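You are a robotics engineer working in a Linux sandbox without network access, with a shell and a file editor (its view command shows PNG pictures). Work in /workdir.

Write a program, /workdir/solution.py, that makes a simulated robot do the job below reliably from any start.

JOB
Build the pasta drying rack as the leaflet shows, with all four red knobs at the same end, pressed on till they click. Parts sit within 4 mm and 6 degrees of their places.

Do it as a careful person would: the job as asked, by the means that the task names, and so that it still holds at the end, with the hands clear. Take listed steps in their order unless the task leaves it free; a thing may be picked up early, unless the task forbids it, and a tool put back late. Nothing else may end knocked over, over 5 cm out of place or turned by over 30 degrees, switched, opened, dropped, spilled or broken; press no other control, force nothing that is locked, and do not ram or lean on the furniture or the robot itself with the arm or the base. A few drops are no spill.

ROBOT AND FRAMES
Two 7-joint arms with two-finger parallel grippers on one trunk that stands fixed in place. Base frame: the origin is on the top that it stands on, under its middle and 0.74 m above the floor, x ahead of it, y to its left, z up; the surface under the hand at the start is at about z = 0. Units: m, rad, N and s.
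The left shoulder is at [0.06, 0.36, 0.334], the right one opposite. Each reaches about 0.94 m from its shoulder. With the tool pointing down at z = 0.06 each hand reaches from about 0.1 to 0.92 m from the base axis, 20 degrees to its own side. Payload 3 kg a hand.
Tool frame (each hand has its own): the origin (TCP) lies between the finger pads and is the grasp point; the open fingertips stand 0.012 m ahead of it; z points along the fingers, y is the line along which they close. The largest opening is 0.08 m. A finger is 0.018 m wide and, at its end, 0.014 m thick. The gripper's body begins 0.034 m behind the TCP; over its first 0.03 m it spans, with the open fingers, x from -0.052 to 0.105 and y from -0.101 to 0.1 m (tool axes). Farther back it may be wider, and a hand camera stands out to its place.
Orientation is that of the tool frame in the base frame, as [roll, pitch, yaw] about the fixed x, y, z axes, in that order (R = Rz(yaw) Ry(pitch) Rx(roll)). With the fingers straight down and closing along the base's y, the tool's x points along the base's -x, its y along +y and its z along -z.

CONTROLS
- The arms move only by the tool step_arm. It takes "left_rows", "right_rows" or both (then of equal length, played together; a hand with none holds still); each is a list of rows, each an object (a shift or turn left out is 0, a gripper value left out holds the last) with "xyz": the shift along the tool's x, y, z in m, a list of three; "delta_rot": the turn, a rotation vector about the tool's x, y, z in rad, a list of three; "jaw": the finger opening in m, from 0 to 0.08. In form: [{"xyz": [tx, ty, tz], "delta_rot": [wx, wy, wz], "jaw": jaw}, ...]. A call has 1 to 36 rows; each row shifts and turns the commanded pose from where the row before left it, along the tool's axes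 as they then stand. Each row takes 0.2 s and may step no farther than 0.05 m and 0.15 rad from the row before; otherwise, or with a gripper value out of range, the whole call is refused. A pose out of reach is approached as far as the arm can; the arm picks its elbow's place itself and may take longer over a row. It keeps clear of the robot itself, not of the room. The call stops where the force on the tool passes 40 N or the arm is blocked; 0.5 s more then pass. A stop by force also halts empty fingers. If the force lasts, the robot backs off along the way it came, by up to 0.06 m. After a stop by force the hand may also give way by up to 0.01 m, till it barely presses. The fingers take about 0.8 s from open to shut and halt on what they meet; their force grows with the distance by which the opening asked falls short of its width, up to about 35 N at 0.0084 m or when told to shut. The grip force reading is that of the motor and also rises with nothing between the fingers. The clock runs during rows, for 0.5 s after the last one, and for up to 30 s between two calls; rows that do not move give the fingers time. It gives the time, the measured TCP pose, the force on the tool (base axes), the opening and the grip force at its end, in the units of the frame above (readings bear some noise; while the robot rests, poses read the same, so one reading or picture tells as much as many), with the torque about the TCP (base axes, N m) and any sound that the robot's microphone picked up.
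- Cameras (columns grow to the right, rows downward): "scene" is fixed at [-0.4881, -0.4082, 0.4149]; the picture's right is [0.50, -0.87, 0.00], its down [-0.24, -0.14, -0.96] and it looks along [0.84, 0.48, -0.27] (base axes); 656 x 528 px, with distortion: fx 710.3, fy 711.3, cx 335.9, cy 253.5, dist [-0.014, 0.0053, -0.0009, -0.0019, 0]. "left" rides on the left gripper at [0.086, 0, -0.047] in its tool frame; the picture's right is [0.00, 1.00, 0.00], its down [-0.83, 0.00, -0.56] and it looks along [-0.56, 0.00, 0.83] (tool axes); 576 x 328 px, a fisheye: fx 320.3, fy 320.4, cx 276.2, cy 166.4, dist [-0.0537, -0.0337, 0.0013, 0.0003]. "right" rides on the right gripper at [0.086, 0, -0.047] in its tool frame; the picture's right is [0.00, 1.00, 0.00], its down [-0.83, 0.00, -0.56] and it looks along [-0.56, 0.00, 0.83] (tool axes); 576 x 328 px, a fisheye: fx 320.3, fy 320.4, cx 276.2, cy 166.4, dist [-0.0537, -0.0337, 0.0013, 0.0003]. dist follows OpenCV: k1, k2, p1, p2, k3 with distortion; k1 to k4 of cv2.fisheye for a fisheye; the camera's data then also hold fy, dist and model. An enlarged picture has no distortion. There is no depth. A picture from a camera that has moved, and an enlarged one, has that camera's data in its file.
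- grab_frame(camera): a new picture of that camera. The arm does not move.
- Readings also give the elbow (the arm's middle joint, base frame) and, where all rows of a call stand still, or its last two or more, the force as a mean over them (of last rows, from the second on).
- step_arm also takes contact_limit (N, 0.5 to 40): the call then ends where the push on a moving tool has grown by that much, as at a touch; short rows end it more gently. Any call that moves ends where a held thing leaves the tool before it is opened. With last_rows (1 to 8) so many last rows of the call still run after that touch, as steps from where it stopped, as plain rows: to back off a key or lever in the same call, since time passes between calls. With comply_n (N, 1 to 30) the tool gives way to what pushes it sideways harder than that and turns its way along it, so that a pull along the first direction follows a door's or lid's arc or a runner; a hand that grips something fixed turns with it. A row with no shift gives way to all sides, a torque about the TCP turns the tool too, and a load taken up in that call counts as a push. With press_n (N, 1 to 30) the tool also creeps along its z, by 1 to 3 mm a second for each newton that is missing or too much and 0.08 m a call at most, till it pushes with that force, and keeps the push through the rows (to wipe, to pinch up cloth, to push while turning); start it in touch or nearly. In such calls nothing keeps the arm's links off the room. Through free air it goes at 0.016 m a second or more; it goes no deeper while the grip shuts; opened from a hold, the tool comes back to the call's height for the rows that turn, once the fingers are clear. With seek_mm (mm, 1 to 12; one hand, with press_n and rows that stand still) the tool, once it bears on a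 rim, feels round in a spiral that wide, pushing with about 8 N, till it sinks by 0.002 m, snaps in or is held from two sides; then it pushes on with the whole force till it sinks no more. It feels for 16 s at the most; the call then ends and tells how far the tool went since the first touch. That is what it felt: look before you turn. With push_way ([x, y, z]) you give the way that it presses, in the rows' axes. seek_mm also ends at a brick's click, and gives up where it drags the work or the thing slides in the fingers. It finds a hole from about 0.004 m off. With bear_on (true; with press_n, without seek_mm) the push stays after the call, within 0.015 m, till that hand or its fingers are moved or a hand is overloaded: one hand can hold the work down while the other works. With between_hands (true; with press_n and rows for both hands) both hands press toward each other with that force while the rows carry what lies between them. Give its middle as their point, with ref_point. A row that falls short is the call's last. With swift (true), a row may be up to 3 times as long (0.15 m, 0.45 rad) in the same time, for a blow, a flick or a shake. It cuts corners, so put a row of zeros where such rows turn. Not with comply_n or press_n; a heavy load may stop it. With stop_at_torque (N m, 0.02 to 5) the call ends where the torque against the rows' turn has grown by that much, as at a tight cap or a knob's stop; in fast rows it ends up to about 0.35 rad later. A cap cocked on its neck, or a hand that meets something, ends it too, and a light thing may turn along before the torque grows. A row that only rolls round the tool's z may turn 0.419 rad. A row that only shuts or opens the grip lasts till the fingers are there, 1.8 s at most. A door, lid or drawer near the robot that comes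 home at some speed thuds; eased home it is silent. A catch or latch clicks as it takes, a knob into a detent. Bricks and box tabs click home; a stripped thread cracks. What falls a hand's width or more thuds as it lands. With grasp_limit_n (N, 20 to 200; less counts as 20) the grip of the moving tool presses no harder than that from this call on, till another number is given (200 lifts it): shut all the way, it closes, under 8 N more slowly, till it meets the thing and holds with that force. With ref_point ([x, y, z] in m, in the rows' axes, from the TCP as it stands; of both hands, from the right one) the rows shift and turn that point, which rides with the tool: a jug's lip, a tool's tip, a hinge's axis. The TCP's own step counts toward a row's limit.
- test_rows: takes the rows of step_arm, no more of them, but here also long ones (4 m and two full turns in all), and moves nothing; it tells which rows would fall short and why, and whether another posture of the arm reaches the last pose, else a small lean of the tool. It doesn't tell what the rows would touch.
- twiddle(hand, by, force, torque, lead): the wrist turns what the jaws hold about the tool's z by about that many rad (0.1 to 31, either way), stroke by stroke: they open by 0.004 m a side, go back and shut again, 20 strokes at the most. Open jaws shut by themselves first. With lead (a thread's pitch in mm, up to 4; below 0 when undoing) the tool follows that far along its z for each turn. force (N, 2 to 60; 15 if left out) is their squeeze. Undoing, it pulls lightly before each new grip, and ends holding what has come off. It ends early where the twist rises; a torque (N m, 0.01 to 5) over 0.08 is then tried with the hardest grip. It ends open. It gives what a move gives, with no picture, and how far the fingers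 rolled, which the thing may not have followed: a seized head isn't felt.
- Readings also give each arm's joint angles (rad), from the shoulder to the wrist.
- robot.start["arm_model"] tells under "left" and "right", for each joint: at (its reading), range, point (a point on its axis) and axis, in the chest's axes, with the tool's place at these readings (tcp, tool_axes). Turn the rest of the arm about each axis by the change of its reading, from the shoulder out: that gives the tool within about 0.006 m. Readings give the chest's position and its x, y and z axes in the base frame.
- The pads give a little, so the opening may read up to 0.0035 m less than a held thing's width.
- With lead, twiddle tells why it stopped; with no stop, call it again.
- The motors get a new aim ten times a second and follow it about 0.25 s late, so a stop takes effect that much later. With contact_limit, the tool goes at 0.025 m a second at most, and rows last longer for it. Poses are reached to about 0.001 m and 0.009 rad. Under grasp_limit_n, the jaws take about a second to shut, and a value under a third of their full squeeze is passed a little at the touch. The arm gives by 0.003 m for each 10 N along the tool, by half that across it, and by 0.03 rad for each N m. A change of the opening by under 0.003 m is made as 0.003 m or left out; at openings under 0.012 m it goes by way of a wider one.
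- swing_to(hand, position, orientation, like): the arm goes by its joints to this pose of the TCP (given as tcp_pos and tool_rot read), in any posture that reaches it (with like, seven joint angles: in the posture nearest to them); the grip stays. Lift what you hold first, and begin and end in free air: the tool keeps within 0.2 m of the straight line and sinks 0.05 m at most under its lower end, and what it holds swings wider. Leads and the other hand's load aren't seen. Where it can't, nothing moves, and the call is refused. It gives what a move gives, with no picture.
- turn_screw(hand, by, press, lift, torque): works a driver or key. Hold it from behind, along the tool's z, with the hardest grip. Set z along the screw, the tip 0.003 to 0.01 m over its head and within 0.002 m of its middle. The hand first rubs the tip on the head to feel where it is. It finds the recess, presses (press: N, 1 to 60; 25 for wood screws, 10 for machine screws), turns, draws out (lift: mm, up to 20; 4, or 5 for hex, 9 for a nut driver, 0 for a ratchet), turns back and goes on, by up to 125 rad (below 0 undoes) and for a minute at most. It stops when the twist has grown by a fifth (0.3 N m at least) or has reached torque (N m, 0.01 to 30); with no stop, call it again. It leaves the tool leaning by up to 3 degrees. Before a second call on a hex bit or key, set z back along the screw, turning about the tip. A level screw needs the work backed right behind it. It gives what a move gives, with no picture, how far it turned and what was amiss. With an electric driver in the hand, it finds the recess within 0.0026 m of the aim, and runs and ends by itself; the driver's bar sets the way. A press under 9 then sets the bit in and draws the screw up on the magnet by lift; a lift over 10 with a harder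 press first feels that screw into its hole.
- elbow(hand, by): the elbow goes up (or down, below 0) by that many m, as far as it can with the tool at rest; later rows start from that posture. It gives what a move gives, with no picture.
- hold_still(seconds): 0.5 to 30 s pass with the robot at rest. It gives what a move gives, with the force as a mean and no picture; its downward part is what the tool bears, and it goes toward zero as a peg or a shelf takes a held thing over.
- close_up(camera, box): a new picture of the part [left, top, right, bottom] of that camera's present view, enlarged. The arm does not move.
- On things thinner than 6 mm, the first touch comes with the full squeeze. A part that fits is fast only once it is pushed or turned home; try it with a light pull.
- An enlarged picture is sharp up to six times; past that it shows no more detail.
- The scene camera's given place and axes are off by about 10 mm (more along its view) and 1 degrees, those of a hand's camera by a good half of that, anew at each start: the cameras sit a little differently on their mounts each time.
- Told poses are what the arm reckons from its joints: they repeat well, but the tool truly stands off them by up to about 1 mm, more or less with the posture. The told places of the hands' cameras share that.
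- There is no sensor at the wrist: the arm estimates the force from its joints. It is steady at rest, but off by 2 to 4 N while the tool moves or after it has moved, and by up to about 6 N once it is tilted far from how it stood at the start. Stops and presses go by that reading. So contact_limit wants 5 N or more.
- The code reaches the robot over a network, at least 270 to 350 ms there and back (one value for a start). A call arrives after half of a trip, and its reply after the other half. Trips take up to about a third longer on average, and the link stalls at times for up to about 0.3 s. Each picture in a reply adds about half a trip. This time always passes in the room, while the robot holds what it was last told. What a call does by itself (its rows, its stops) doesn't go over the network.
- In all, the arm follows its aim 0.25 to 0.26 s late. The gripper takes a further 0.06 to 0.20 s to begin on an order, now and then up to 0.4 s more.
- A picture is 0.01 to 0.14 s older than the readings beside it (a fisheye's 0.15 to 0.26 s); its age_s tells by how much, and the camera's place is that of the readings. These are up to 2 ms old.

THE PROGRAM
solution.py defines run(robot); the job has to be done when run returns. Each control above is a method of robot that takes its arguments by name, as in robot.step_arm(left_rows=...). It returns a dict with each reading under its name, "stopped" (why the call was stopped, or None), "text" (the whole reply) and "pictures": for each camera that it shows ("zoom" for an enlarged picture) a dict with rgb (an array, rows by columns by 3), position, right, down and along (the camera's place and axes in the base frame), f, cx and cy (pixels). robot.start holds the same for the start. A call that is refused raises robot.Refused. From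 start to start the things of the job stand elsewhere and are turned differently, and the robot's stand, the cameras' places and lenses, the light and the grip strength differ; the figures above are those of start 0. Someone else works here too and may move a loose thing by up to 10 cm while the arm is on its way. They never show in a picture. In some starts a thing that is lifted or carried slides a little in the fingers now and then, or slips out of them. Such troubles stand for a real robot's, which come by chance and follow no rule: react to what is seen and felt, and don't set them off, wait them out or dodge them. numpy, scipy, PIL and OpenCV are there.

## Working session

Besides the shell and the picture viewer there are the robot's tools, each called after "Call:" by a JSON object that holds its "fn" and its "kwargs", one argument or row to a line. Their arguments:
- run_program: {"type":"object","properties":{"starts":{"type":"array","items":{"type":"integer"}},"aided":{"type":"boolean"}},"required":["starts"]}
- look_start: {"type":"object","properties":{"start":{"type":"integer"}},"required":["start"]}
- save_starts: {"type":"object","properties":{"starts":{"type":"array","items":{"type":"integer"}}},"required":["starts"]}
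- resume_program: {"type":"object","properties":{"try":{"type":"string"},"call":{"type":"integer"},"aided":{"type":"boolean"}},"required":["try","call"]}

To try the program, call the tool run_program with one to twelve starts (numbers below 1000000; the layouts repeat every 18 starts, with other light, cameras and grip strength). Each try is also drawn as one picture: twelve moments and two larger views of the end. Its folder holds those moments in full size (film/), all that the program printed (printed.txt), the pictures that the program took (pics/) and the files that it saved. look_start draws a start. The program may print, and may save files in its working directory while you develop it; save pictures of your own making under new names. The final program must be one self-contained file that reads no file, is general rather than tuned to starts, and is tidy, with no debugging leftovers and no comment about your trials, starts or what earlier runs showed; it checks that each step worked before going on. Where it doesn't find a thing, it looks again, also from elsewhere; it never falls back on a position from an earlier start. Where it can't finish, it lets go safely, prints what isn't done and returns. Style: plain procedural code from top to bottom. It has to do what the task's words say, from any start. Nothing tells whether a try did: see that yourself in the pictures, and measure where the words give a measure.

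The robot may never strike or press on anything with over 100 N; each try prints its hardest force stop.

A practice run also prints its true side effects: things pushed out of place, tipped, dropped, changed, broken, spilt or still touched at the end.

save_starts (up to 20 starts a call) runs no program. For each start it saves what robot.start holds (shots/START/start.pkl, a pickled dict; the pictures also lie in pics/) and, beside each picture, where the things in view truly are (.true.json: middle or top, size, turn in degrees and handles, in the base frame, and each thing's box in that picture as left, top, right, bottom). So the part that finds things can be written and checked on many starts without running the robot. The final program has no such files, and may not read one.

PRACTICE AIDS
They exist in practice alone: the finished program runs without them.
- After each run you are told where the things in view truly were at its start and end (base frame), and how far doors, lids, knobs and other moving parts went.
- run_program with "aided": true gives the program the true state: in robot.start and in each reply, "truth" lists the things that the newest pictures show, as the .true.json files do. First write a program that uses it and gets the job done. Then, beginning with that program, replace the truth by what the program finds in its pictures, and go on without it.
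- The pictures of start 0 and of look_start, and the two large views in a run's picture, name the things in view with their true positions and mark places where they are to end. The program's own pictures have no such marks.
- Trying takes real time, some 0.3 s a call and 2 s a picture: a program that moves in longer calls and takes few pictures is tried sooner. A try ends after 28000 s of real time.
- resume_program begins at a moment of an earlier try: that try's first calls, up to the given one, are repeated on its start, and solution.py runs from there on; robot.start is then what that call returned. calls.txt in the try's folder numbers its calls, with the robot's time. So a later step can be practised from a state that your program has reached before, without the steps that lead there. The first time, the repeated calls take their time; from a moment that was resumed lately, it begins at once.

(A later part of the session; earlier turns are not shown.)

```bash
cd /workdir && cat src/a_geom.py src/b_motion.py
```

```text
"""Builds the pasta drying rack in the leaflet's order: base, uprights, tray, rods, knobs.

Parts are found with the hand cameras by fitting models of their edges. The right hand sets
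the base, the uprights, the tray and the knobs; the left hand threads the rods. While one hand
fits a part, the other one watches or backs it.

Poses are 4 x 4 matrices in the robot's base frame; angles in arguments are in degrees.
"""
from contextlib import suppress
from copy import copy
from itertools import islice, product
from types import SimpleNamespace

import cv2
import numpy as np
from numpy.linalg import inv, norm
from scipy.ndimage import gaussian_filter1d
from scipy.spatial.distance import cdist
from scipy.spatial.transform import Rotation

HANDS = ('left', 'right')
OTHER = {'left': 'right', 'right': 'left'}
SIDE = {'left': 1, 'right': -1}
OPEN = 0.08

S = SimpleNamespace()  # the robot, its readings and what is known of the table; see begin()


class Setback(Exception):
    """A step did not go as it should."""


def require(condition, trouble):
    if not condition:
        raise Setback(trouble)


# ---------------------------------------------------------------- geometry

def frame(origin=(0, 0, 0), axes=np.eye(3)):
    pose = np.eye(4)
    pose[:3, :3], pose[:3, 3] = axes, origin
    return pose


def shift(x=0., y=0., z=0.):
    return frame((x, y, z))


def rotation(vector):
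    return cv2.Rodrigues(np.array(vector, float))[0]


def turn(axis, degrees):
    return frame(axes=rotation(np.eye(3)['xyz'.index(axis)] * np.radians(degrees)))


def twist(six):
    return frame(six[:3], rotation(six[3:6]))


def gap(a, b):
    """The shift and the rotation vector that lead from pose a to pose b."""
    return np.r_[b[:3, 3] - a[:3, 3], cv2.Rodrigues(b[:3, :3] @ a[:3, :3].T)[0].ravel()]


def apply(pose, points):
    return np.asarray(points, float) @ pose[:3, :3].T + pose[:3, 3]


def unit(vectors):
    return vectors / np.maximum(norm(vectors, axis=-1, keepdims=True), 1e-12)


def yaw_of(pose):
    return np.degrees(np.arctan2(-pose[0, 1], pose[1, 1]))


def level(origin, yaw):
    return frame(origin) @ turn('z', yaw)


def downward(origin, heading, tilt=0., roll=0.):
    """A tool pose with the fingers down and the camera looking toward heading.

    tilt leans the wrist toward the heading, roll leans it to the right of the heading.
    """
    return level(origin, heading) @ turn('x', roll) @ turn('y', 180 + tilt)


def between(a, b, share):
    way = gap(a, b) * share
    return frame(a[:3, 3] + way[:3], rotation(way[3:]) @ a[:3, :3])


# ---------------------------------------------------------------- models of the parts
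# An edge sample is a row: point, tangent, the normals of the two faces that meet there, and
# a radius for the outline of a cylinder. A block is a box given by two opposite corners.

def line(a, b, face=(0, 0, 0), other=(0, 0, 0), radius=0., every=0.003, inset=0.0015):
    a, b = np.array(a, float), np.array(b, float)
    length, way = norm(b - a), unit(b - a)
    along = np.linspace(inset, length - inset, max(3, int(length / every)))
    return np.c_[a + along[:, None] * way, np.tile(np.r_[way, face, other, radius], (len(along), 1))]


def circle(x, radius, facing, y=0., hole=False, count=24):
    angle = np.arange(count) * 2 * np.pi / count
    out = np.c_[0 * angle, np.cos(angle), np.sin(angle)]
    face = np.tile([facing, 0, 0], (count, 1))
    return np.c_[(x, y, 0) + radius * out, np.cross([1, 0, 0], out), face, face if hole else out, 0 * angle]


def barrel(start, end, radius, every):
    return np.vstack([line((start, 0, 0), (end, 0, 0), radius=r, every=every) for r in (radius, -radius)])


def block_edges(block, every=0.003, inset=0.0015):
    corner, axis, lines = np.array(block, float), np.eye(3), []
    for i, s, t in product(range(3), (0, 1), (0, 1)):
        j, k = (i + 1) % 3, (i + 2) % 3
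        foot = axis[j] * corner[s, j] + axis[k] * corner[t, k]
        lines.append(line(foot + axis[i] * corner[0, i], foot + axis[i] * corner[1, i],
                          axis[j] * (2 * s - 1), axis[k] * (2 * t - 1), every=every, inset=inset))
    return np.vstack(lines)


def skin(blocks, every=0.013):
    """Points spread over the faces of blocks."""
    points = []
    for low, high in np.array(blocks):
        ticks = [np.linspace(a, b, 2 + int((b - a) / every)) for a, b in zip(low, high)]
        grid = np.array(list(product(*ticks)))
        points.append(grid[((grid == low) | (grid == high)).any(1)])
    return np.vstack(points)


def model(name, blocks, edges, hides=False, glossy=False, every=0.013):
    """A shape. One that hides is taken to block the view; of a glossy one only the colour is trusted."""
    blocks = np.array(blocks)
    low, high = blocks.min((0, 1)), blocks.max((0, 1))
    return SimpleNamespace(name=name, blocks=blocks, edges=np.vstack(edges), hides=hides, glossy=glossy,
                           skin=skin(blocks, every), middle=(low + high) / 2, radius=norm(high - low) / 2,
                           core=skin(0.6 * blocks + 0.4 * blocks.mean(1, keepdims=True), every / 2))


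# The base's origin is the middle of its top; x runs along it, from the heads to the knobs.
BASE_TOP, SLOT_X, SLOT_DEPTH = 0.032, 0.09, 0.022
SLAB = ((-0.1248, -0.0598, -BASE_TOP), (0.1248, 0.0598, -0.0002))
BASE = model('base', [SLAB], [block_edges(SLAB, 0.004)]
             + [line((x + d, -0.02, -0.0002), (x + d, 0.02, -0.0002))
                for x in (-SLOT_X, SLOT_X) for d in (-0.0068, 0.0068)], hides=True)

# An upright's origin is the middle of its row of holes; x runs through them.
HOLES, POST = (-0.066, -0.022, 0.022, 0.066), 0.15
BAR = ((-0.006, -0.085, -0.018), (0.006, 0.085, 0.018))
LEG = ((-0.006, -0.02, -POST + 0.0003), (0.006, 0.02, -0.018))
T_EDGES = np.vstack([block_edges(BAR), block_edges(LEG)])
UPRIGHT = model('upright', [BAR, LEG],
                [T_EDGES[(abs(T_EDGES[:, 2] + 0.018) > 1e-4) | (abs(T_EDGES[:, 1]) > 0.021)]]
                + [circle(0.006 * s, 0.0055, s, y, True, 16) for s in (-1, 1) for y in HOLES], hides=True)

# The tray's origin is the middle of its underside.
TRAY_HEIGHT = 0.016
PAN = ((-0.065, -0.025, 0.0005), (0.065, 0.025, TRAY_HEIGHT - 0.0005))
RIM = [(0.0647 * x, 0.0247 * y, 0.0151) for x, y in ((1, 1), (-1, 1), (-1, -1), (1, -1))]
TRAY = model('tray', [PAN], [line(RIM[i - 1], RIM[i], inset=0.007) for i in range(4)], glossy=True)

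# A rod's origin is the shoulder under its head; x runs to its tip.
SHAFT, HEAD = 0.206, 0.016
ROD = model('rod', [((0, -0.005, -0.005), (SHAFT, 0.005, 0.005)), ((-HEAD, -0.009, -0.009), (0, 0.009, 0.009))],
            [barrel(0.004, SHAFT - 0.002, 0.005, 0.003), barrel(0.003 - HEAD, 0, 0.0093, 0.001),
             circle(0, 0.0093, 1), circle(-HEAD, 0.0063, -1), circle(SHAFT, 0.003, 1, count=16)])

# A knob's origin is its middle; x runs from its mouth to its closed end.
KNOB_HALF, KNOB_RADIUS = 0.01, 0.011
KNOB = model('knob', [((-KNOB_HALF, -0.01, -0.01), (KNOB_HALF, 0.01, 0.01))],
             [barrel(-KNOB_HALF, 0.007, KNOB_RADIUS, 0.001), circle(-KNOB_HALF, KNOB_RADIUS, -1, count=48),
              circle(KNOB_HALF, 0.008, 1, count=32), circle(-KNOB_HALF, 0.006, -1, hole=True)])

# The leaflet's origin is the middle of its foot; x runs along the foot and the sheet leans toward y.
LEAFLET = model('leaflet', [((-0.21, 0.015 * i, 0), (0.21, 0.195, 0.0265 * (i + 1))) for i in range(10)],
                [line((x, 0, 0), end, every=0.006) for x in (-0.21, 0.21) for end in ((0, 0, 0), (x, 0.15, 0.265))],
                every=0.06)

# The hand in its tool frame: palm, the boxes on its back and front, and a finger's sharp edges.
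BODY = [((-0.021, -0.102, -0.1), (0.021, 0.102, -0.035)), ((-0.052, -0.018, -0.082), (-0.021, 0.018, -0.044)),
        ((0.07, -0.014, -0.082), (0.105, 0.014, -0.047)), ((0.021, -0.006, -0.1), (0.07, 0.006, -0.065)),
        ((-0.04, -0.09, -0.13), (0.04, 0.09, -0.1))]
BODY_SKIN = skin(BODY)
FINGER_LINES = 1e-3 * np.array([
    [(8.96, 9.47, 7.18), (9.23, 9.39, -7.59)], [(9.11, 14.26, 7.51), (9.33, 14.3, -7.98)],
    [(9.42, 16.23, -6.84), (10.56, 24.52, -21.03)], [(7.76, 2.24, 10.9), (8.43, 10.08, 10.5)],
    [(-6.5, 1.38, -6.18), (-6.81, 7.38, -6.2)], [(10.87, 10.79, -22.84), (10.65, 15.15, -22.58)]])


def finger_edges(opening):
    return np.vstack([line(*((ends + (0, opening / 2, 0)) * (1, side, 1)), every=0.0008, inset=0.0012)
                      for ends in FINGER_LINES for side in (-1, 1)])


def finger_blocks(opening):
    finger = np.array([((-0.009, 0, -0.008), (0.009, 0.0145, 0.011)),
                       ((-0.01, 0.008, -0.016), (0.01, 0.021, -0.008)),
                       ((-0.0105, 0.01, -0.035), (0.0105, 0.026, -0.016))]) + (0, opening / 2, 0)
    return np.vstack([finger, np.sort(finger * (1, -1, 1), axis=1)])


def placed_blocks(items):
    """For (blocks, pose) pairs: each block's transform from the base frame, and its half size."""
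    into = [inv(pose @ frame((low + high) / 2)) for blocks, pose in items for low, high in blocks]
    half = [(high - low) / 2 for blocks, pose in items for low, high in blocks]
    return np.reshape(into, (-1, 4, 4)), np.reshape(half, (-1, 1, 3))


def in_blocks(into, points):
    return points @ into[:, :3, :3].transpose(0, 2, 1) + into[:, None, :3, 3]


# ---------------------------------------------------------------- readings

def call(control, **arguments):
    try:
        reply = getattr(S.robot, control)(**arguments)
    except S.robot.Refused as refusal:
        raise Setback(f'{control} was refused ({refusal})') from refusal
    S.read.update(reply)
    S.heard += [row for row in reply['text'].split('\n') if row.startswith('heard')]
    return reply


def tool(hand):
    return frame(S.read[hand + '_tcp_pos'], Rotation.from_euler('xyz', S.read[hand + '_tool_rot']).as_matrix())


def joints(hand):
    return np.array(S.read[hand + '_joint angles'])


def opening(hand):
    return S.read[hand + '_gripper_width']


def force(hand):
    return np.array(S.read[hand + '_wrist_force'])


def note(shape, pose, fitted=False):
    """Enters a thing in the list of what stands on the table."""
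    thing = SimpleNamespace(shape=shape, pose=pose, fitted=fitted)
    S.things.append(thing)
    return thing


def enlist(thing, where):
    """Counts a thing as a fitted part of the rack."""
    thing.fitted, S.rack[thing.shape.name, where] = True, thing


def forget(thing):
    S.things = [other for other in S.things if other is not thing]


def hand_blocks(hand):
    return np.vstack([BODY, finger_blocks(opening(hand))]), tool(hand)


# ---------------------------------------------------------------- reach and clearance

def forward(hand, angles):
    """The tool's pose, and a point on each joint's axis with that axis, at these joint angles."""
    arm, pose, points, axes = S.arm[hand], S.chest, [], []
    for axis, point, angle in zip(arm.axes, arm.points, angles - arm.at):
        points.append(apply(pose, point))
        axes.append(pose[:3, :3] @ axis)
        spin = rotation(axis * angle)
        pose = pose @ frame(point - spin @ point, spin)
    return pose @ arm.tool, np.array(points), np.array(axes)


def posture(hand, goal, angles=None):
    """Joint angles with the elbow up that reach the goal with some room to spare, or None."""
    low, high = S.arm[hand].low, S.arm[hand].high
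    if angles is None:
        wrist = apply(goal, (0, 0, -0.2)) - S.arm[hand].points[0]
        bearing, heading = np.arctan2(wrist[1], wrist[0]), np.radians(yaw_of(goal))
        middle = (low[6] + high[6]) / 2
        roll = (SIDE[hand] * (heading - bearing) - middle + np.pi) % (2 * np.pi) - np.pi + middle
        angles = np.array([-SIDE[hand] * bearing, -0.3, 0, 2.3, 0, 1.1, roll])
    for step in range(40):
        pose, points, axes = forward(hand, angles)
        error = gap(pose, goal)
        if step > 8 and norm(error) < 2e-4:
            return angles if norm((points[4] - points[0])[:2]) > 0.16 or points[4][2] > 0.5 else None
        jacobian = np.vstack([np.cross(axes, pose[:3, 3] - points).T, axes.T])
        inverse = jacobian.T @ inv(jacobian @ jacobian.T + 1e-4 * np.eye(6))
        wish = np.maximum(0, low + 0.3 - angles) - np.maximum(0, angles - high + 0.3)
        wish[2] -= 0.3 * angles[2]
        change = inverse @ error + (step < 8) * (wish - inverse @ jacobian @ wish)
        angles = np.clip(angles + change * 0.4 / max(0.4, abs(change).max()), low, high)
    return None


def arm_balls(hand, pose, points, axes):
    """Middles and radii of balls that cover an arm from its foot to the hand's flange."""
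    shoulder, elbow, wrist, forearm = points[0], points[3], points[4], -SIDE[hand] * axes[4]
    links = ((shoulder * (1, 1, 0.2), shoulder, 0.08),
             (shoulder - 0.07 * axes[1], shoulder + 0.07 * axes[1], 0.065),
             (shoulder, points[2], 0.07),
             (elbow - 0.055 * axes[3], elbow + 0.055 * axes[3], 0.062),
             (wrist - 0.33 * forearm, wrist, 0.06),
             (wrist - 0.2 * forearm, wrist - 0.08 * SIDE[hand] * axes[5], 0.055),
             (apply(pose, (0, 0, -0.14)), apply(pose, (0, 0, -0.26)), 0.052))
    return np.vstack([np.linspace(a, b, 5) for a, b, _ in links]), np.repeat([link[2] for link in links], 5)


def surroundings(hand, apart=()):
    """What this hand has to keep off, apart from the things named."""
    other = OTHER[hand]
    items = [(thing.shape.blocks, thing.pose) for thing in S.things if not any(thing is a for a in apart)]
    items.append(hand_blocks(other))
    if S.held[other]:
        items.append((S.held[other].shape.blocks, tool(other) @ S.held[other].pose))
    return placed_blocks(items) + arm_balls(other, *forward(other, joints(other)))


def clearance(hand, angles, around, jaw, load=None):
    """The least distance of the arm, the hand and its load from their surroundings."""
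    into, half, other_balls, other_radii = around
    pose, points, axes = forward(hand, angles)
    balls, radii = arm_balls(hand, pose, points, axes)
    ends = [BODY_SKIN, skin(finger_blocks(jaw), 0.02)] + ([apply(load.pose, load.shape.skin)] if load else [])
    ends = apply(pose, np.vstack(ends))
    middles, sizes = np.vstack([ends, balls[15:]]), np.r_[np.zeros(len(ends)), radii[15:]]
    beyond = abs(in_blocks(into, middles)) - half
    to_things = norm(np.maximum(beyond, 0), axis=2) + np.minimum(beyond.max(2), 0) - sizes
    to_other = cdist(other_balls, middles) - other_radii[:, None] - sizes - 0.015
    to_own = cdist(balls[:10], ends) - radii[:10, None]
    to_mast = norm(middles[:, :2], axis=1) - sizes - 0.01
    to_bounds = np.c_[S.table_high - middles, middles - S.table_low] - sizes[:, None]
    return min(distances.min(initial=1) for distances in (to_things, to_other, to_own, to_mast, to_bounds))


def reachable(hand, poses, jaw, apart=(), margin=0.001, load=None):
    """Whether the hand can stand at each of these poses in turn without touching anything."""
    around, angles = surroundings(hand, apart), None
    for pose in poses:
        angles = posture(hand, pose, angles)
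        if angles is None or clearance(hand, angles, around, jaw, load) < margin:
            return False
    return True


# ---------------------------------------------------------------- moving

def rows_between(a, b, step, spin):
    way = gap(a, b)
    count = int(np.ceil(max(1, norm(way[:3]) / step, norm(way[3:]) / spin)))
    poses = [between(a, b, i / count) for i in range(count + 1)]
    steps = [gap(frame(), inv(p) @ q) for p, q in zip(poses, poses[1:])]
    return [{'xyz': six[:3].tolist(), 'delta_rot': six[3:].tolist()} for six in steps]


def move(hand, *poses, step=0.02, spin=0.13, **options):
    """Goes straight through these poses; tells whether it got to the last one."""
    rows = sum((rows_between(a, b, step, spin) for a, b in zip((S.aim[hand],) + poses, poses)), [])
    for first in range(0, len(rows), 36):
        if call('step_arm', **{hand + '_rows': rows[first:first + 36]}, **options)['stopped']:
            break
    left_over = gap(tool(hand), poses[-1])
    arrived = not S.read['stopped'] and norm(left_over[:3]) < 0.004 and norm(left_over[3:]) < 0.03
    S.aim[hand] = poses[-1] if arrived else tool(hand)
    return arrived


def slide(hand, way, **options):
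    return move(hand, frame(way) @ S.aim[hand], **options)


def slide_both(rows=1, **ways):
    call('step_arm', **{hand + '_rows': [{'xyz': (way @ S.aim[hand][:3, :3] / rows).tolist()}] * rows
                        for hand, way in ways.items()})
    S.aim = {hand: tool(hand) if S.read['stopped'] else frame(way) @ S.aim[hand] for hand, way in ways.items()}


def set_jaw(hand, width):
    call('step_arm', **{hand + '_rows': [{'jaw': width}]})
    return opening(hand)


def swing(hand, goal, angles, halvings=3):
    """Swings the arm by its joints; in two halves where the tool would stray too far for one swing."""
    middle = (joints(hand) + angles) / 2
    halfway = forward(hand, middle)[0]
    strays = (norm(gap(between(tool(hand), goal, 0.5), halfway)[:3]) > 0.12
              or halfway[2, 3] < min(tool(hand)[2, 3], goal[2, 3]) - 0.025)
    if not (strays and halvings):
        with suppress(Setback):
            call('swing_to', hand=hand, position=goal[:3, 3].tolist(), like=angles.tolist(),
                 orientation=Rotation.from_matrix(goal[:3, :3]).as_euler('xyz').tolist())
            S.aim[hand] = tool(hand) if S.read['stopped'] else goal
            return not S.read['stopped']
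    return halvings > 0 and swing(hand, halfway, middle, halvings - 1) and swing(hand, goal, angles, halvings - 1)


def rest_pose(hand, aside=0.47):
    return downward((0.38, np.clip(aside * SIDE[hand], S.table_low[1] + 0.14, S.table_high[1] - 0.14), 0.38), 0)


def ladder(hand, pose, angles, room):
    """Rungs (pose, joint angles, clearance) by which the hand can climb from a pose into the open."""
    rungs = [(pose, angles, room(angles))]
    while len(rungs) < 14 and rungs[-1][0][2, 3] < 0.5:
        pose, angles, clear = rungs[-1]
        least = min(0.015, max(clear - 0.001, rungs[0][2] - 0.001, 0.003 * len(rungs) - 0.02))
        for way in ((0, 0, 1), (1, 0, 1), (-1, 0, 1), (0, -SIDE[hand], 1), (0, SIDE[hand], 1), (1, 0, 0)):
            step = frame(0.035 * unit(np.array(way))) @ pose
            bent = posture(hand, step, angles)
            if bent is not None and room(bent) > least:
                rungs.append((step, bent, room(bent)))
                break
        else:
            break
    return rungs


def route(hand, goal, jaw):
    """The rungs up from the hand's place, the stops that it swings to and the rungs down to the goal, or None."""
    around, end = surroundings(hand), posture(hand, goal)
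    if end is None:
        return None

    def room(angles):
        return clearance(hand, angles, around, jaw, S.held[hand])

    def clear(first, last):
        length = abs(last[1] - first[1]).max()
        shares = sorted(np.linspace(0, 1, 2 + int(length / 0.07))[1:-1], key=lambda share: share * 8.1 % 1)
        return min(first[2], last[2]) > 0.008 and all(
            room(first[1] + share * (last[1] - first[1])) + 0.002
            > min(0.017, first[2] + 0.02 * length * share, last[2] + 0.02 * length * (1 - share)) for share in shares)

    up, down = ladder(hand, S.aim[hand], joints(hand), room), ladder(hand, goal, end, room)
    for i, j in sorted(product(range(len(up)), range(len(down))), key=sum):
        if clear(up[i], down[j]):
            return up[1:i + 1], [down[j]], down[:j][::-1]
    for pose in (rest_pose(hand, aside) for aside in (0.47, 0.25, 0.05, -0.15)):
        angles = posture(hand, pose)
        if angles is not None:
            stop = pose, angles, room(angles)
            i, j = (next((n for n, rung in enumerate(rungs) if clear(rung, stop)), -1) for rungs in (up, down))
            if min(i, j) >= 0:
                return up[1:i + 1], [stop, down[j]], down[:j][::-1]
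    return None


def travel(hand, goal):
    """Takes the hand through free air to the goal; tells whether it got there."""
    way = route(hand, goal, opening(hand))
    if way is None:
        return False
    up, stops, down = way
    arrived = ((not up or move(hand, *(rung[0] for rung in up), step=0.04))
               and all(swing(hand, pose, angles) for pose, angles, _ in stops)
               and (not down or move(hand, *(rung[0] for rung in down))))
    S.haven[hand] = S.aim[hand]
    return arrived


def retire(hand):
    """Takes a hand to its rest; tells whether it got there."""
    rest = rest_pose(hand)
    return norm(gap(tool(hand), rest)) < 0.03 or (
        reachable(hand, [rest], opening(hand), load=S.held[hand]) and travel(hand, rest))


def park(hand):
    """Retires a hand, after the other one if that is in the way; tells whether it got there."""
    return retire(hand) or (retire(OTHER[hand]) and retire(hand))
```

```bash
cd /workdir && cat src/d_find.py src/y_begin.py src/z_run.py src/f_base.py
```

```text
# ---------------------------------------------------------------- finding things

BOARD = 0.01
EITHER_WAY = (frame(), turn('z', 180))
FLAT = turn('z', -90) @ turn('y', -90)  # an upright on its face, with its bar along x
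# How things may rest: length, width and height of the rectangle that shows from above, and the
# poses that the thing can have under it.
RESTS = {
    'base': [(0.25, 0.12, BASE_TOP, [frame()])],
    'upright': [(0.17, 0.012, 0.178, [shift(z=-0.018) @ turn('z', 90)]),
                *((0.17, 0.036, 0.016 * n, [shift(z=-0.006) @ way @ FLAT for way in EITHER_WAY]) for n in (1, 2, 3))],
    'tray': [(0.13, 0.05, TRAY_HEIGHT + under, [shift(z=-TRAY_HEIGHT)]) for under in (BOARD, 0, BASE_TOP)],
    'rod': [(SHAFT, 0.01, 0.026, [way @ shift(-SHAFT / 2) for way in EITHER_WAY])],
    'leaflet': [(0.42, 0, 0, EITHER_WAY)]}
REDNESS = {'base': (0.17, 0.7), 'upright': (0.15, 0.7), 'tray': (-0.3, 0.28), 'rod': (0.15, 0.6),
           'knob': (0.75, 4), 'leaflet': (0.07, 0.35)}
LEAST_SCORE = {'base': 0.85, 'upright': 0.67, 'tray': 0.8, 'rod': 0.55, 'knob': 0.5, 'leaflet': 0.6}
LEAST_SHARE = {'base': 0.7, 'upright': 0.55, 'tray': 0.6, 'rod': 0.42, 'knob': 0.55}
COUNT = {'leaflet': 1, 'base': 1, 'upright': 2, 'tray': 1, 'rod': 4, 'knob': 4}
OVERVIEWS = {'left': ((0.38, 0.42), (0.36, 0.22)), 'right': ((0.36, -0.27), (0.31, -0.03))}
SIDESTEPS = ((0, 0), (0.06, 0.09), (0.03, -0.12), (-0.07, 0.02))


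def redness(picture):
    """How much redder than the table each pixel is; a hand's first overview gives the table's colour."""
    rgb = cv2.GaussianBlur(picture.rgb, (0, 0), 1) + 4
    ratio = np.log(rgb[..., 0] / rgb[..., 1])
    return ratio - S.table.setdefault(picture.hand, np.percentile(ratio, 30))


def on_plane(picture, pixels, height):
    """Where the lines of sight through these pixels meet the level plane at that height."""
    rays = np.c_[(np.reshape(pixels, (-1, 2)) - picture.centre) / picture.f, np.ones(np.size(pixels) // 2)]
    rays, eye = rays @ picture.pose[:3, :3].T, picture.pose[:3, 3]
    return eye + rays * (height - eye[2]) / np.minimum(rays[:, 2:], -1e-3)


def rectangles(picture, length, width, height, cell=0.0016):
    """Scores and level poses of the rectangles of that size, at that height, whose sides show best."""
    middle = on_plane(picture, picture.centre, height)[0]
    size = int(np.clip(1.25 * norm(middle - picture.pose[:3, 3]) * len(picture.rgb) / picture.f / cell, 50, 600))
    lens = np.array([[picture.f, 0, picture.centre[0]], [0, picture.f, picture.centre[1]], [0, 0, 1]])
    grid = cell * np.array([[1, 0, -size / 2], [0, 1, -size / 2], [0, 0, 0], [0, 0, 1 / cell]])
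    rgb = cv2.GaussianBlur(picture.rgb, (0, 0), 0.5 * len(picture.rgb) / size)

    def sides(across, along, run, apart):
        edge = cv2.dilate(across / (across + 2 * along + 25), np.ones((3, 1)))
        edge = cv2.blur(edge, (int(run / cell) | 1, 1), borderType=cv2.BORDER_CONSTANT)
        edge = np.pad(edge, ((round(apart / cell / 2),) * 2, (0, 0)))
        return np.sqrt(abs(edge[-size:] * edge[:size]))

    peaks = []
    for yaw in np.arange(0, 180, 1.25):
        plane = level(middle, yaw) @ grid
        top = cv2.warpPerspective(rgb, lens @ (inv(picture.pose) @ plane)[:3], (size, size),
                                  flags=cv2.INTER_LINEAR | cv2.WARP_INVERSE_MAP, borderValue=[np.nan] * 3)
        dx, dy = (np.nan_to_num(np.sqrt(cv2.Sobel(top, -1, *order) ** 2 @ np.ones(3, np.float32)))
                  for order in ((1, 0), (0, 1)))
        score = cv2.blur(sides(dy, dx, length, width) * (1 + sides(dx.T, dy.T, width, length).T), (3, 3))
        rows, columns = np.nonzero((score == cv2.dilate(score, np.ones((7, 21)))) & (score > 0.35))
        peaks += [(score[r, c], yaw, (plane @ (c, r, 1))[:3]) for r, c in zip(rows, columns)]
    found = []
    for score, yaw, place in sorted(peaks, key=lambda peak: -peak[0]):
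        if len(found) < 14 and all(norm(apply(inv(pose), place) * (0.4, 1, 0)) > 0.006 for _, pose in found):
            found.append((score, level(place, yaw)))
    return found


def red_spots(picture, height):
    """Places of knob-sized red spots that are no part of a larger pattern."""
    scale = picture.f / norm(on_plane(picture, picture.centre, height)[0] - picture.pose[:3, 3])

    def blobs(mask, bridge):
        mask = cv2.morphologyEx(mask.astype(np.uint8), cv2.MORPH_CLOSE, np.ones((int(bridge * scale) | 1,) * 2))
        _, labels, stats, middles = cv2.connectedComponentsWithStats(mask)
        return labels, stats[:, cv2.CC_STAT_AREA] / (2 * KNOB_RADIUS * scale) ** 2, middles

    red = redness(picture) > REDNESS['knob'][0]
    labels, areas, _ = blobs(red, 0.024)
    _, areas, middles = blobs(red & (areas[labels] < 5), 0.005)
    inside = np.minimum(middles, len(red) - middles).min(1) > 0.035 * scale
    return on_plane(picture, middles[inside & (areas > 0.45) & (areas < 2.2)], height)


def guesses(picture, shape):
    """Scores and rough poses at which the picture may show a thing of this shape."""
    if shape is KNOB:
        lies = [turn('z', yaw) for yaw in range(0, 360, 30)] + [turn('y', 90), turn('y', -90)]
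        return [(1, frame(place) @ lie) for under in (BOARD, 0)
                for place in red_spots(picture, KNOB_RADIUS + under) for lie in lies]
    if shape is LEAFLET:
        silhouette = 1000 * np.clip(redness(picture), 0.03, 0.09).astype(np.float32)
        picture = SimpleNamespace(**{**vars(picture), 'rgb': np.dstack([silhouette] * 3)})
    return [(score, top @ lie) for *rectangle, lies in RESTS[shape.name]
            for score, top in rectangles(picture, *rectangle) for lie in lies]


def in_own_axes(pose, spread):
    """A spread given in the base frame's axes, as locate() takes it."""
    return np.sqrt(np.reshape(spread, (2, 3)) ** 2 @ pose[:3, :3] ** 2).ravel()


def looks_like(picture, shape, pose):
    """Whether most of a thing at this pose would be in sight, and its colour shows there."""
    points = apply(pose, shape.core)
    pixels = np.rint(project(picture, apply(inv(picture.pose), points))).astype(int)
    seen = ((pixels >= 0) & (pixels < len(picture.rgb))).all(1) & in_sight(picture.pose, points, picture.hands)
    low, high = REDNESS[shape.name]
    return seen.mean() > 0.6 and low < np.median(redness(picture)[pixels[seen, 1], pixels[seen, 0]]) < high


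def vacant(shape, pose):
    """Whether there is room on the table for a thing at this pose."""
    into, half = placed_blocks([(thing.shape.blocks, thing.pose) for thing in S.things])
    depth = (half - abs(in_blocks(into, apply(pose, shape.core)))).min(2).max(0, initial=-1)
    middle = apply(pose, shape.middle)
    on_table = np.minimum(S.table_high - middle, middle - S.table_low)[:2].min() > 0.04 and middle[0] > 0.05
    return on_table and np.mean(depth > -0.002) < 0.2 and depth.max() < 0.007


def detect(pictures, shape):
    """Notes and gives the missing things of this shape, as far as the pictures show them."""
    fits = []
    for picture in pictures:
        for score, guess in guesses(picture, shape):
            if vacant(shape, guess) and looks_like(picture, shape, guess):
                spread = in_own_axes(guess, (0.004, 0.004, 0.002, 0.005, 0.005, 0.2))
                pose, _ = locate([picture], shape, guess, spread, WIDE)
                pose, share = locate([p for p in pictures if p.hand == picture.hand], shape, pose, spread, WIDE)
                fits.append((score * share, pose))
    return [note(shape, pose) for score, pose in sorted(fits, key=lambda item: -item[0])
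            if score > LEAST_SCORE[shape.name] and missing(shape) and vacant(shape, pose)]


def missing(shape):
    return sum(thing.shape is shape for thing in S.things) < COUNT[shape.name]


def loose(shape):
    return [thing for thing in S.things if thing.shape is shape and not thing.fitted]


def table_edge(picture, start, end, outward):
    """How far the table reaches outward: up to the first long straight edge beyond the line from start to end."""
    grid = np.linspace(start, end, 100) + np.arange(0, 0.6, 0.002)[:, None, None] * outward
    pixels = project(picture, apply(inv(picture.pose), grid)).astype(np.float32)
    top = np.log(cv2.remap(cv2.GaussianBlur(picture.rgb, (0, 0), 1), pixels, None, cv2.INTER_LINEAR) + 10)
    share = (norm(top[6:] - top[:-6], axis=2) > 0.16).mean(1)
    return grid[np.argmax(share > 0.8 * share.max()) + 5, 0]


def measure_table(hand):
    """Finds the table's colour and its edges on this hand's side. The arms keep within the edges."""
    side = SIDE[hand]
    redness(look_down(hand, (0.38, 0.36 * side, 0) + sidestep(), 0.39, 0.55))
    picture = snap(hand, (0.42, 0.56 * side, 0), 0.42)
    edge = table_edge(picture, (0.05, 0.5 * side, 0), (0.5, 0.5 * side, 0), (0, side, 0))
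    (S.table_high if side > 0 else S.table_low)[1] = edge[1] + 0.01 * side
    if side < 0:
        S.table_high[0] = table_edge(picture, (0.55, -0.5, 0), (0.55, -0.2, 0), (1, 0, 0))[0] + 0.01


def sidestep():
    """A shift of the place to look from, which is another one after each look in vain."""
    return np.array([*SIDESTEPS[S.in_vain % len(SIDESTEPS)], 0])


def overviews():
    pictures = []
    for hand in HANDS:
        park(OTHER[hand])
        pictures += [look_down(hand, (x, y, 0) + sidestep(), 0.39, 0.55) for x, y in OVERVIEWS[hand]]
    return pictures


def survey(*shapes):
    """Finds the loose things of these shapes afresh; looks from other places too while some are missing."""
    stale = sum(map(loose, shapes), [])
    for _ in range(3):
        pictures = overviews()
        for thing in stale:
            forget(thing)
        for shape in shapes:
            detect(pictures, shape)
        if not any(map(missing, shapes)):
            return
        S.in_vain += 1


def examine(hand, thing):
    """Looks closely at a loose thing from two sides; gives it as it stands now."""
    shape, middle = thing.shape, apply(thing.pose, thing.shape.middle)
    half, distance = shape.radius + 0.04, shape.radius + 0.2
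    above = look_down(hand, middle, half, distance)
    forget(thing)
    found = detect([above], shape)
    if not found and looks_like(above, shape, thing.pose):
        found = [note(shape, thing.pose)]
    require(found, f'the {shape.name} is gone')
    thing = min(found, key=lambda other: norm(apply(other.pose, shape.middle) - middle))
    across = (yaw_of(thing.pose) + 90 * (shape is not ROD)) % 180 - 90
    stations = [(across + side + h, e, distance + d) for e in (55, 70) for h in (0, 25, -25, 50, -50)
                for d in (0, 0.1) for side in (0, 180)]
    middle = apply(thing.pose, shape.middle)
    pictures = [above, look(hand, middle, half, stations)]
    trials = [twist([*middle + 0.008 * rise * unit(above.pose[:3, 3] - middle), 0.14 * roll, 0.14 * pitch, 0])
              @ frame(-middle) @ thing.pose
              for rise, roll, pitch in sorted(product(range(-3, 4), (-1, 0, 1), (-1, 0, 1)), key=norm)]
    spread = in_own_axes(thing.pose, (0.003, 0.003, 0.005, 0.03, 0.03, 0.1))
    pointing = 0.002 if S.rack else 0.006  # the cameras' tilt is well known only once the base is set
    rough, _ = best_fit(pictures, shape, trials, spread, 0.8, 0.08, apart=[thing], pointing=pointing)
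    pose, share = locate(pictures, shape, rough, spread, WIDE, [thing], pointing)
    if shape is ROD or shape is KNOB:
        pose = pose @ turn('x', -np.degrees(np.arctan2(*pose[2, 1:3])))
    forget(thing)
    require(share > LEAST_SHARE[shape.name] and vacant(shape, pose), f'the {shape.name} is gone')
    return note(shape, pose)



# ---------------------------------------------------------------- the job

def begin(robot):
    start = robot.start
    S.robot, S.read, S.lens = robot, dict(start), start['pictures']
    S.chest, S.heard, S.in_vain = frame(start['chest position']), [], 0
    S.things, S.emptied, S.barred, S.rack, S.threaded = [], [], [], {}, None
    S.table_low, S.table_high = np.array([-2., -2, 0]), np.array([2., 2, 2])
    S.arm, S.aim, S.haven, S.eye, S.held, S.mounts, S.table = {}, {}, {}, {}, {}, {}, {}
    for hand in HANDS:
        arm = start['arm_model'][hand]
        low, high = np.array(arm['range']).T
        S.arm[hand] = SimpleNamespace(
            at=np.array(arm['at']), low=low + 0.04, high=high - 0.04, points=np.array(arm['point']),
            axes=unit(np.array(arm['axis'])),
            tool=frame(arm['tcp'], Rotation.from_matrix(np.transpose(arm['tool_axes'])).as_matrix()))
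        S.aim[hand], S.haven[hand], S.held[hand], S.mounts[hand] = tool(hand), tool(hand), None, {}
        S.eye[hand] = inv(tool(hand)) @ told_pose(S.lens[hand])


def look_around():
    """Gets to know the table and the cameras, and finds the parts."""
    for hand in HANDS:
        slide(hand, (0, 0, max(0, 0.4 - tool(hand)[2, 3])), step=0.04)
    for hand in HANDS:
        travel(hand, downward((0.4, 0.36 * SIDE[hand], 0.4), 0))
    for hand in HANDS:
        measure_table(hand)
        calibrate_on_fingers(hand)
    survey(LEAFLET, BASE, UPRIGHT, TRAY, ROD, KNOB)


def draw_back(hand):
    """Takes a hand back to where it last stood in free air, with its part if it still has it."""
    if not laden(hand) and opening(hand) > 0.003 and S.read[hand + '_finger_force'] > 10:
        set_jaw(hand, min(OPEN, opening(hand) + 0.01))
    move(hand, S.haven[hand], step=0.008, contact_limit=15)


def find_rack():
    """Finds the base anew, wherever it has been pushed, and the fitted parts with it."""
    pictures, fits = rack_views(0.27), []
    for guess in [S.base.pose] + [pose for picture in pictures for _, pose in guesses(picture, BASE)]:
        move_rack(crosswise(guess))
        move_rack(locate(pictures, BASE, S.base.pose, PLAY['base'], WIDE, [S.base])[0])
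        shares = [locate(pictures, part.shape, part.pose, PLAY[part.shape.name], WIDE, [part])[1]
                  for part in S.rack.values() if part.shape.hides]
        fits.append((S.base.pose, sum(shares)))
    move_rack(max(fits, key=lambda item: item[1])[0])
    inspect()


def attempt(step, *arguments, tries=9):
    """Does a step. After a setback it draws back, looks at the rack and begins anew, now and then with a new grip."""
    for count in range(tries):
        try:
            if count % 4 == 3:
                for hand in HANDS:
                    put_back(hand)
            if count and S.rack:
                find_rack()
            return step(*arguments)
        except Setback as trouble:
            print(f'Setback: {trouble}.')
            S.in_vain += 1
            for hand in HANDS:
                draw_back(hand)
    raise Setback(f'{tries} tries have failed')


def clear_hands():
    """Lays down what a hand still holds where it was taken from, and takes both hands out of the way."""
    for hand in sorted(HANDS, key=laden):
        try:
            put_back(hand)
            require(park(hand), 'its way is blocked')
        except Setback as trouble:
            print(f'The {hand} hand is not at its rest: {trouble}.')


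def run(robot):
    begin(robot)
    steps = [('finding the parts', look_around), ('setting the base', set_base),
             *((f'upright {n}', fit_upright, x) for n, x in enumerate((-SLOT_X, SLOT_X), 1)),
             ('the tray', fit_tray),
             *((f'rod {n}', fit_rod, y) for n, y in enumerate(HOLES, 1)),
             *((f'knob {n}', fit_knob, y) for n, y in enumerate(HOLES, 1)),
             ('truing up', true_up)]
    try:
        while steps:
            attempt(*steps[0][1:])
            steps.pop(0)
        print('The rack is built.')
    except Setback as trouble:
        print(f'Giving up, as {trouble}. Not done: {", ".join(step[0] for step in steps)}.')
    clear_hands()

# ---------------------------------------------------------------- step 1: the base

RIB_WIDTH, RIB_GRIP = 0.064, 0.0133


def clutter():
    """Points (x, y) of all that stands round the base."""
    picture = look_down('right', (0.3, 0.09, 0), 0.39, 0.55)
    covered = cv2.morphologyEx((redness(picture) > 0.17).astype(np.uint8), cv2.MORPH_OPEN, np.ones((5, 5)))
    own = project(picture, apply(inv(picture.pose) @ S.base.pose, BASE.skin * (1.05, 1.1, 1)))
    cv2.fillConvexPoly(covered, cv2.convexHull(own.astype(np.int32)), 0)
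    pixels = np.vstack([np.argwhere(covered > cv2.erode(covered, None))[::3], 12 * np.argwhere(covered[::12, ::12])])
    points = [on_plane(picture, pixels[:, ::-1], BOARD)]
    points += [apply(thing.pose, thing.shape.edges[::3, :3]) for thing in S.things if thing is not S.base]
    points += [circle(0, 0.085, 1, count=60)[:, [1, 2, 0]] + S.arm[hand].points[0] * (1, 1, 0) for hand in HANDS]
    points = np.vstack(points + [circle(0, 0.05, 1)[:, [1, 2, 0]]])
    return points[points[:, 2] < 0.06, :2]


def crowding(obstacles, places):
    """For the base at each of the places (x, y, yaw): near 0 if it stands well clear, over 1 if it touches."""
    local = (obstacles @ (1, 1j) - (places[:, :2] @ (1, 1j))[:, None]) * np.exp(-1j * np.radians(places[:, 2:]))
    return np.exp(-np.maximum(abs(local.real) - 0.125, abs(local.imag) - 0.06).min(1) / 0.005)


def base_ways(obstacles, pose):
    """Ways, the best first, on which the base can slide and turn to lie crosswise between the hands."""
    wish = (min([0.37] + [leaflet.pose[0, 3] - 0.095 for leaflet in loose(LEAFLET)]), 0.06, -90)
    goals = np.array(list(product(np.arange(0.29, 0.42, 0.01), np.arange(-0.05, 0.25, 0.005), range(-100, -79, 5))))
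    feed = goals[:, 0] - 0.33 * np.cos(np.radians(goals[:, 2]))  # how far ahead the left hand starts a rod
    awkward = abs(goals - wish) @ (0.6, 0.05, 0.0003) + 0.5 * abs(feed - wish[0])
    crowded = np.hstack([crowding(obstacles, some) for some in np.array_split(goals, 30)])
    goal = goals[np.argmin(crowded ** 2 + 0.2 * crowded + awkward)]
    start, ways = np.r_[pose[:2, 3], yaw_of(pose) % 180 - 180], []
    for x, y, yaw in product(np.arange(0.16, 0.42, 0.02), np.arange(-0.04, 0.24, 0.007), goal[2] + (0, 180, -180)):
        stops = np.array([start, (x, y, start[2]), (x, y, yaw), (*goal[:2], yaw)])
        ways.append(np.vstack([np.linspace(a, b, 2 + int(norm((b - a) * (100, 100, 0.25))))
                               for a, b in zip(stops, stops[1:])]))
    return sorted(ways, key=lambda way: crowding(obstacles, way).sum() + 0.003 * len(way))


def set_base():
    """Takes the base by its ribs and sets it where the rods can run from the left hand to the right."""
    hand = 'right'
    S.base = next_loose(hand, BASE)
    obstacles = clutter()
    for way, heading in product(base_ways(obstacles, S.base.pose)[:80], (180, 0)):
        poses = [downward((x, y, BASE_TOP + RIB_GRIP), yaw + heading) for x, y, yaw in way]
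        if reachable(hand, poses[::3], OPEN, apart=[S.base], margin=0.01):
            break
    else:
        raise Setback('there is no room to turn the base')
    lift = 0.005 + BOARD * (crowding(obstacles, way).max() > 0.2)  # where it is tight, over the boards' edges
    close_on(hand, S.base, inv(S.base.pose) @ poses[0], RIB_WIDTH, OPEN)
    grasp = inv(S.base.pose) @ tool(hand)
    slide(hand, (0, 0, lift), step=0.003)
    arrived = move(hand, *[shift(z=lift) @ pose for pose in poses], step=0.012, spin=0.08, contact_limit=10)
    if opening(hand) > RIB_WIDTH - 0.004:
        slide(hand, (0, 0, -lift), step=0.003)
    S.base.pose = crosswise(tool(hand) @ inv(grasp))
    let_go(hand, OPEN, (0, 0, 0.06))
    require(arrived, 'the base did not follow the hand')
    for hand in ('right', 'left'):
        park(OTHER[hand])
        calibrate_on_base(hand)
    enlist(S.base, 0)
```

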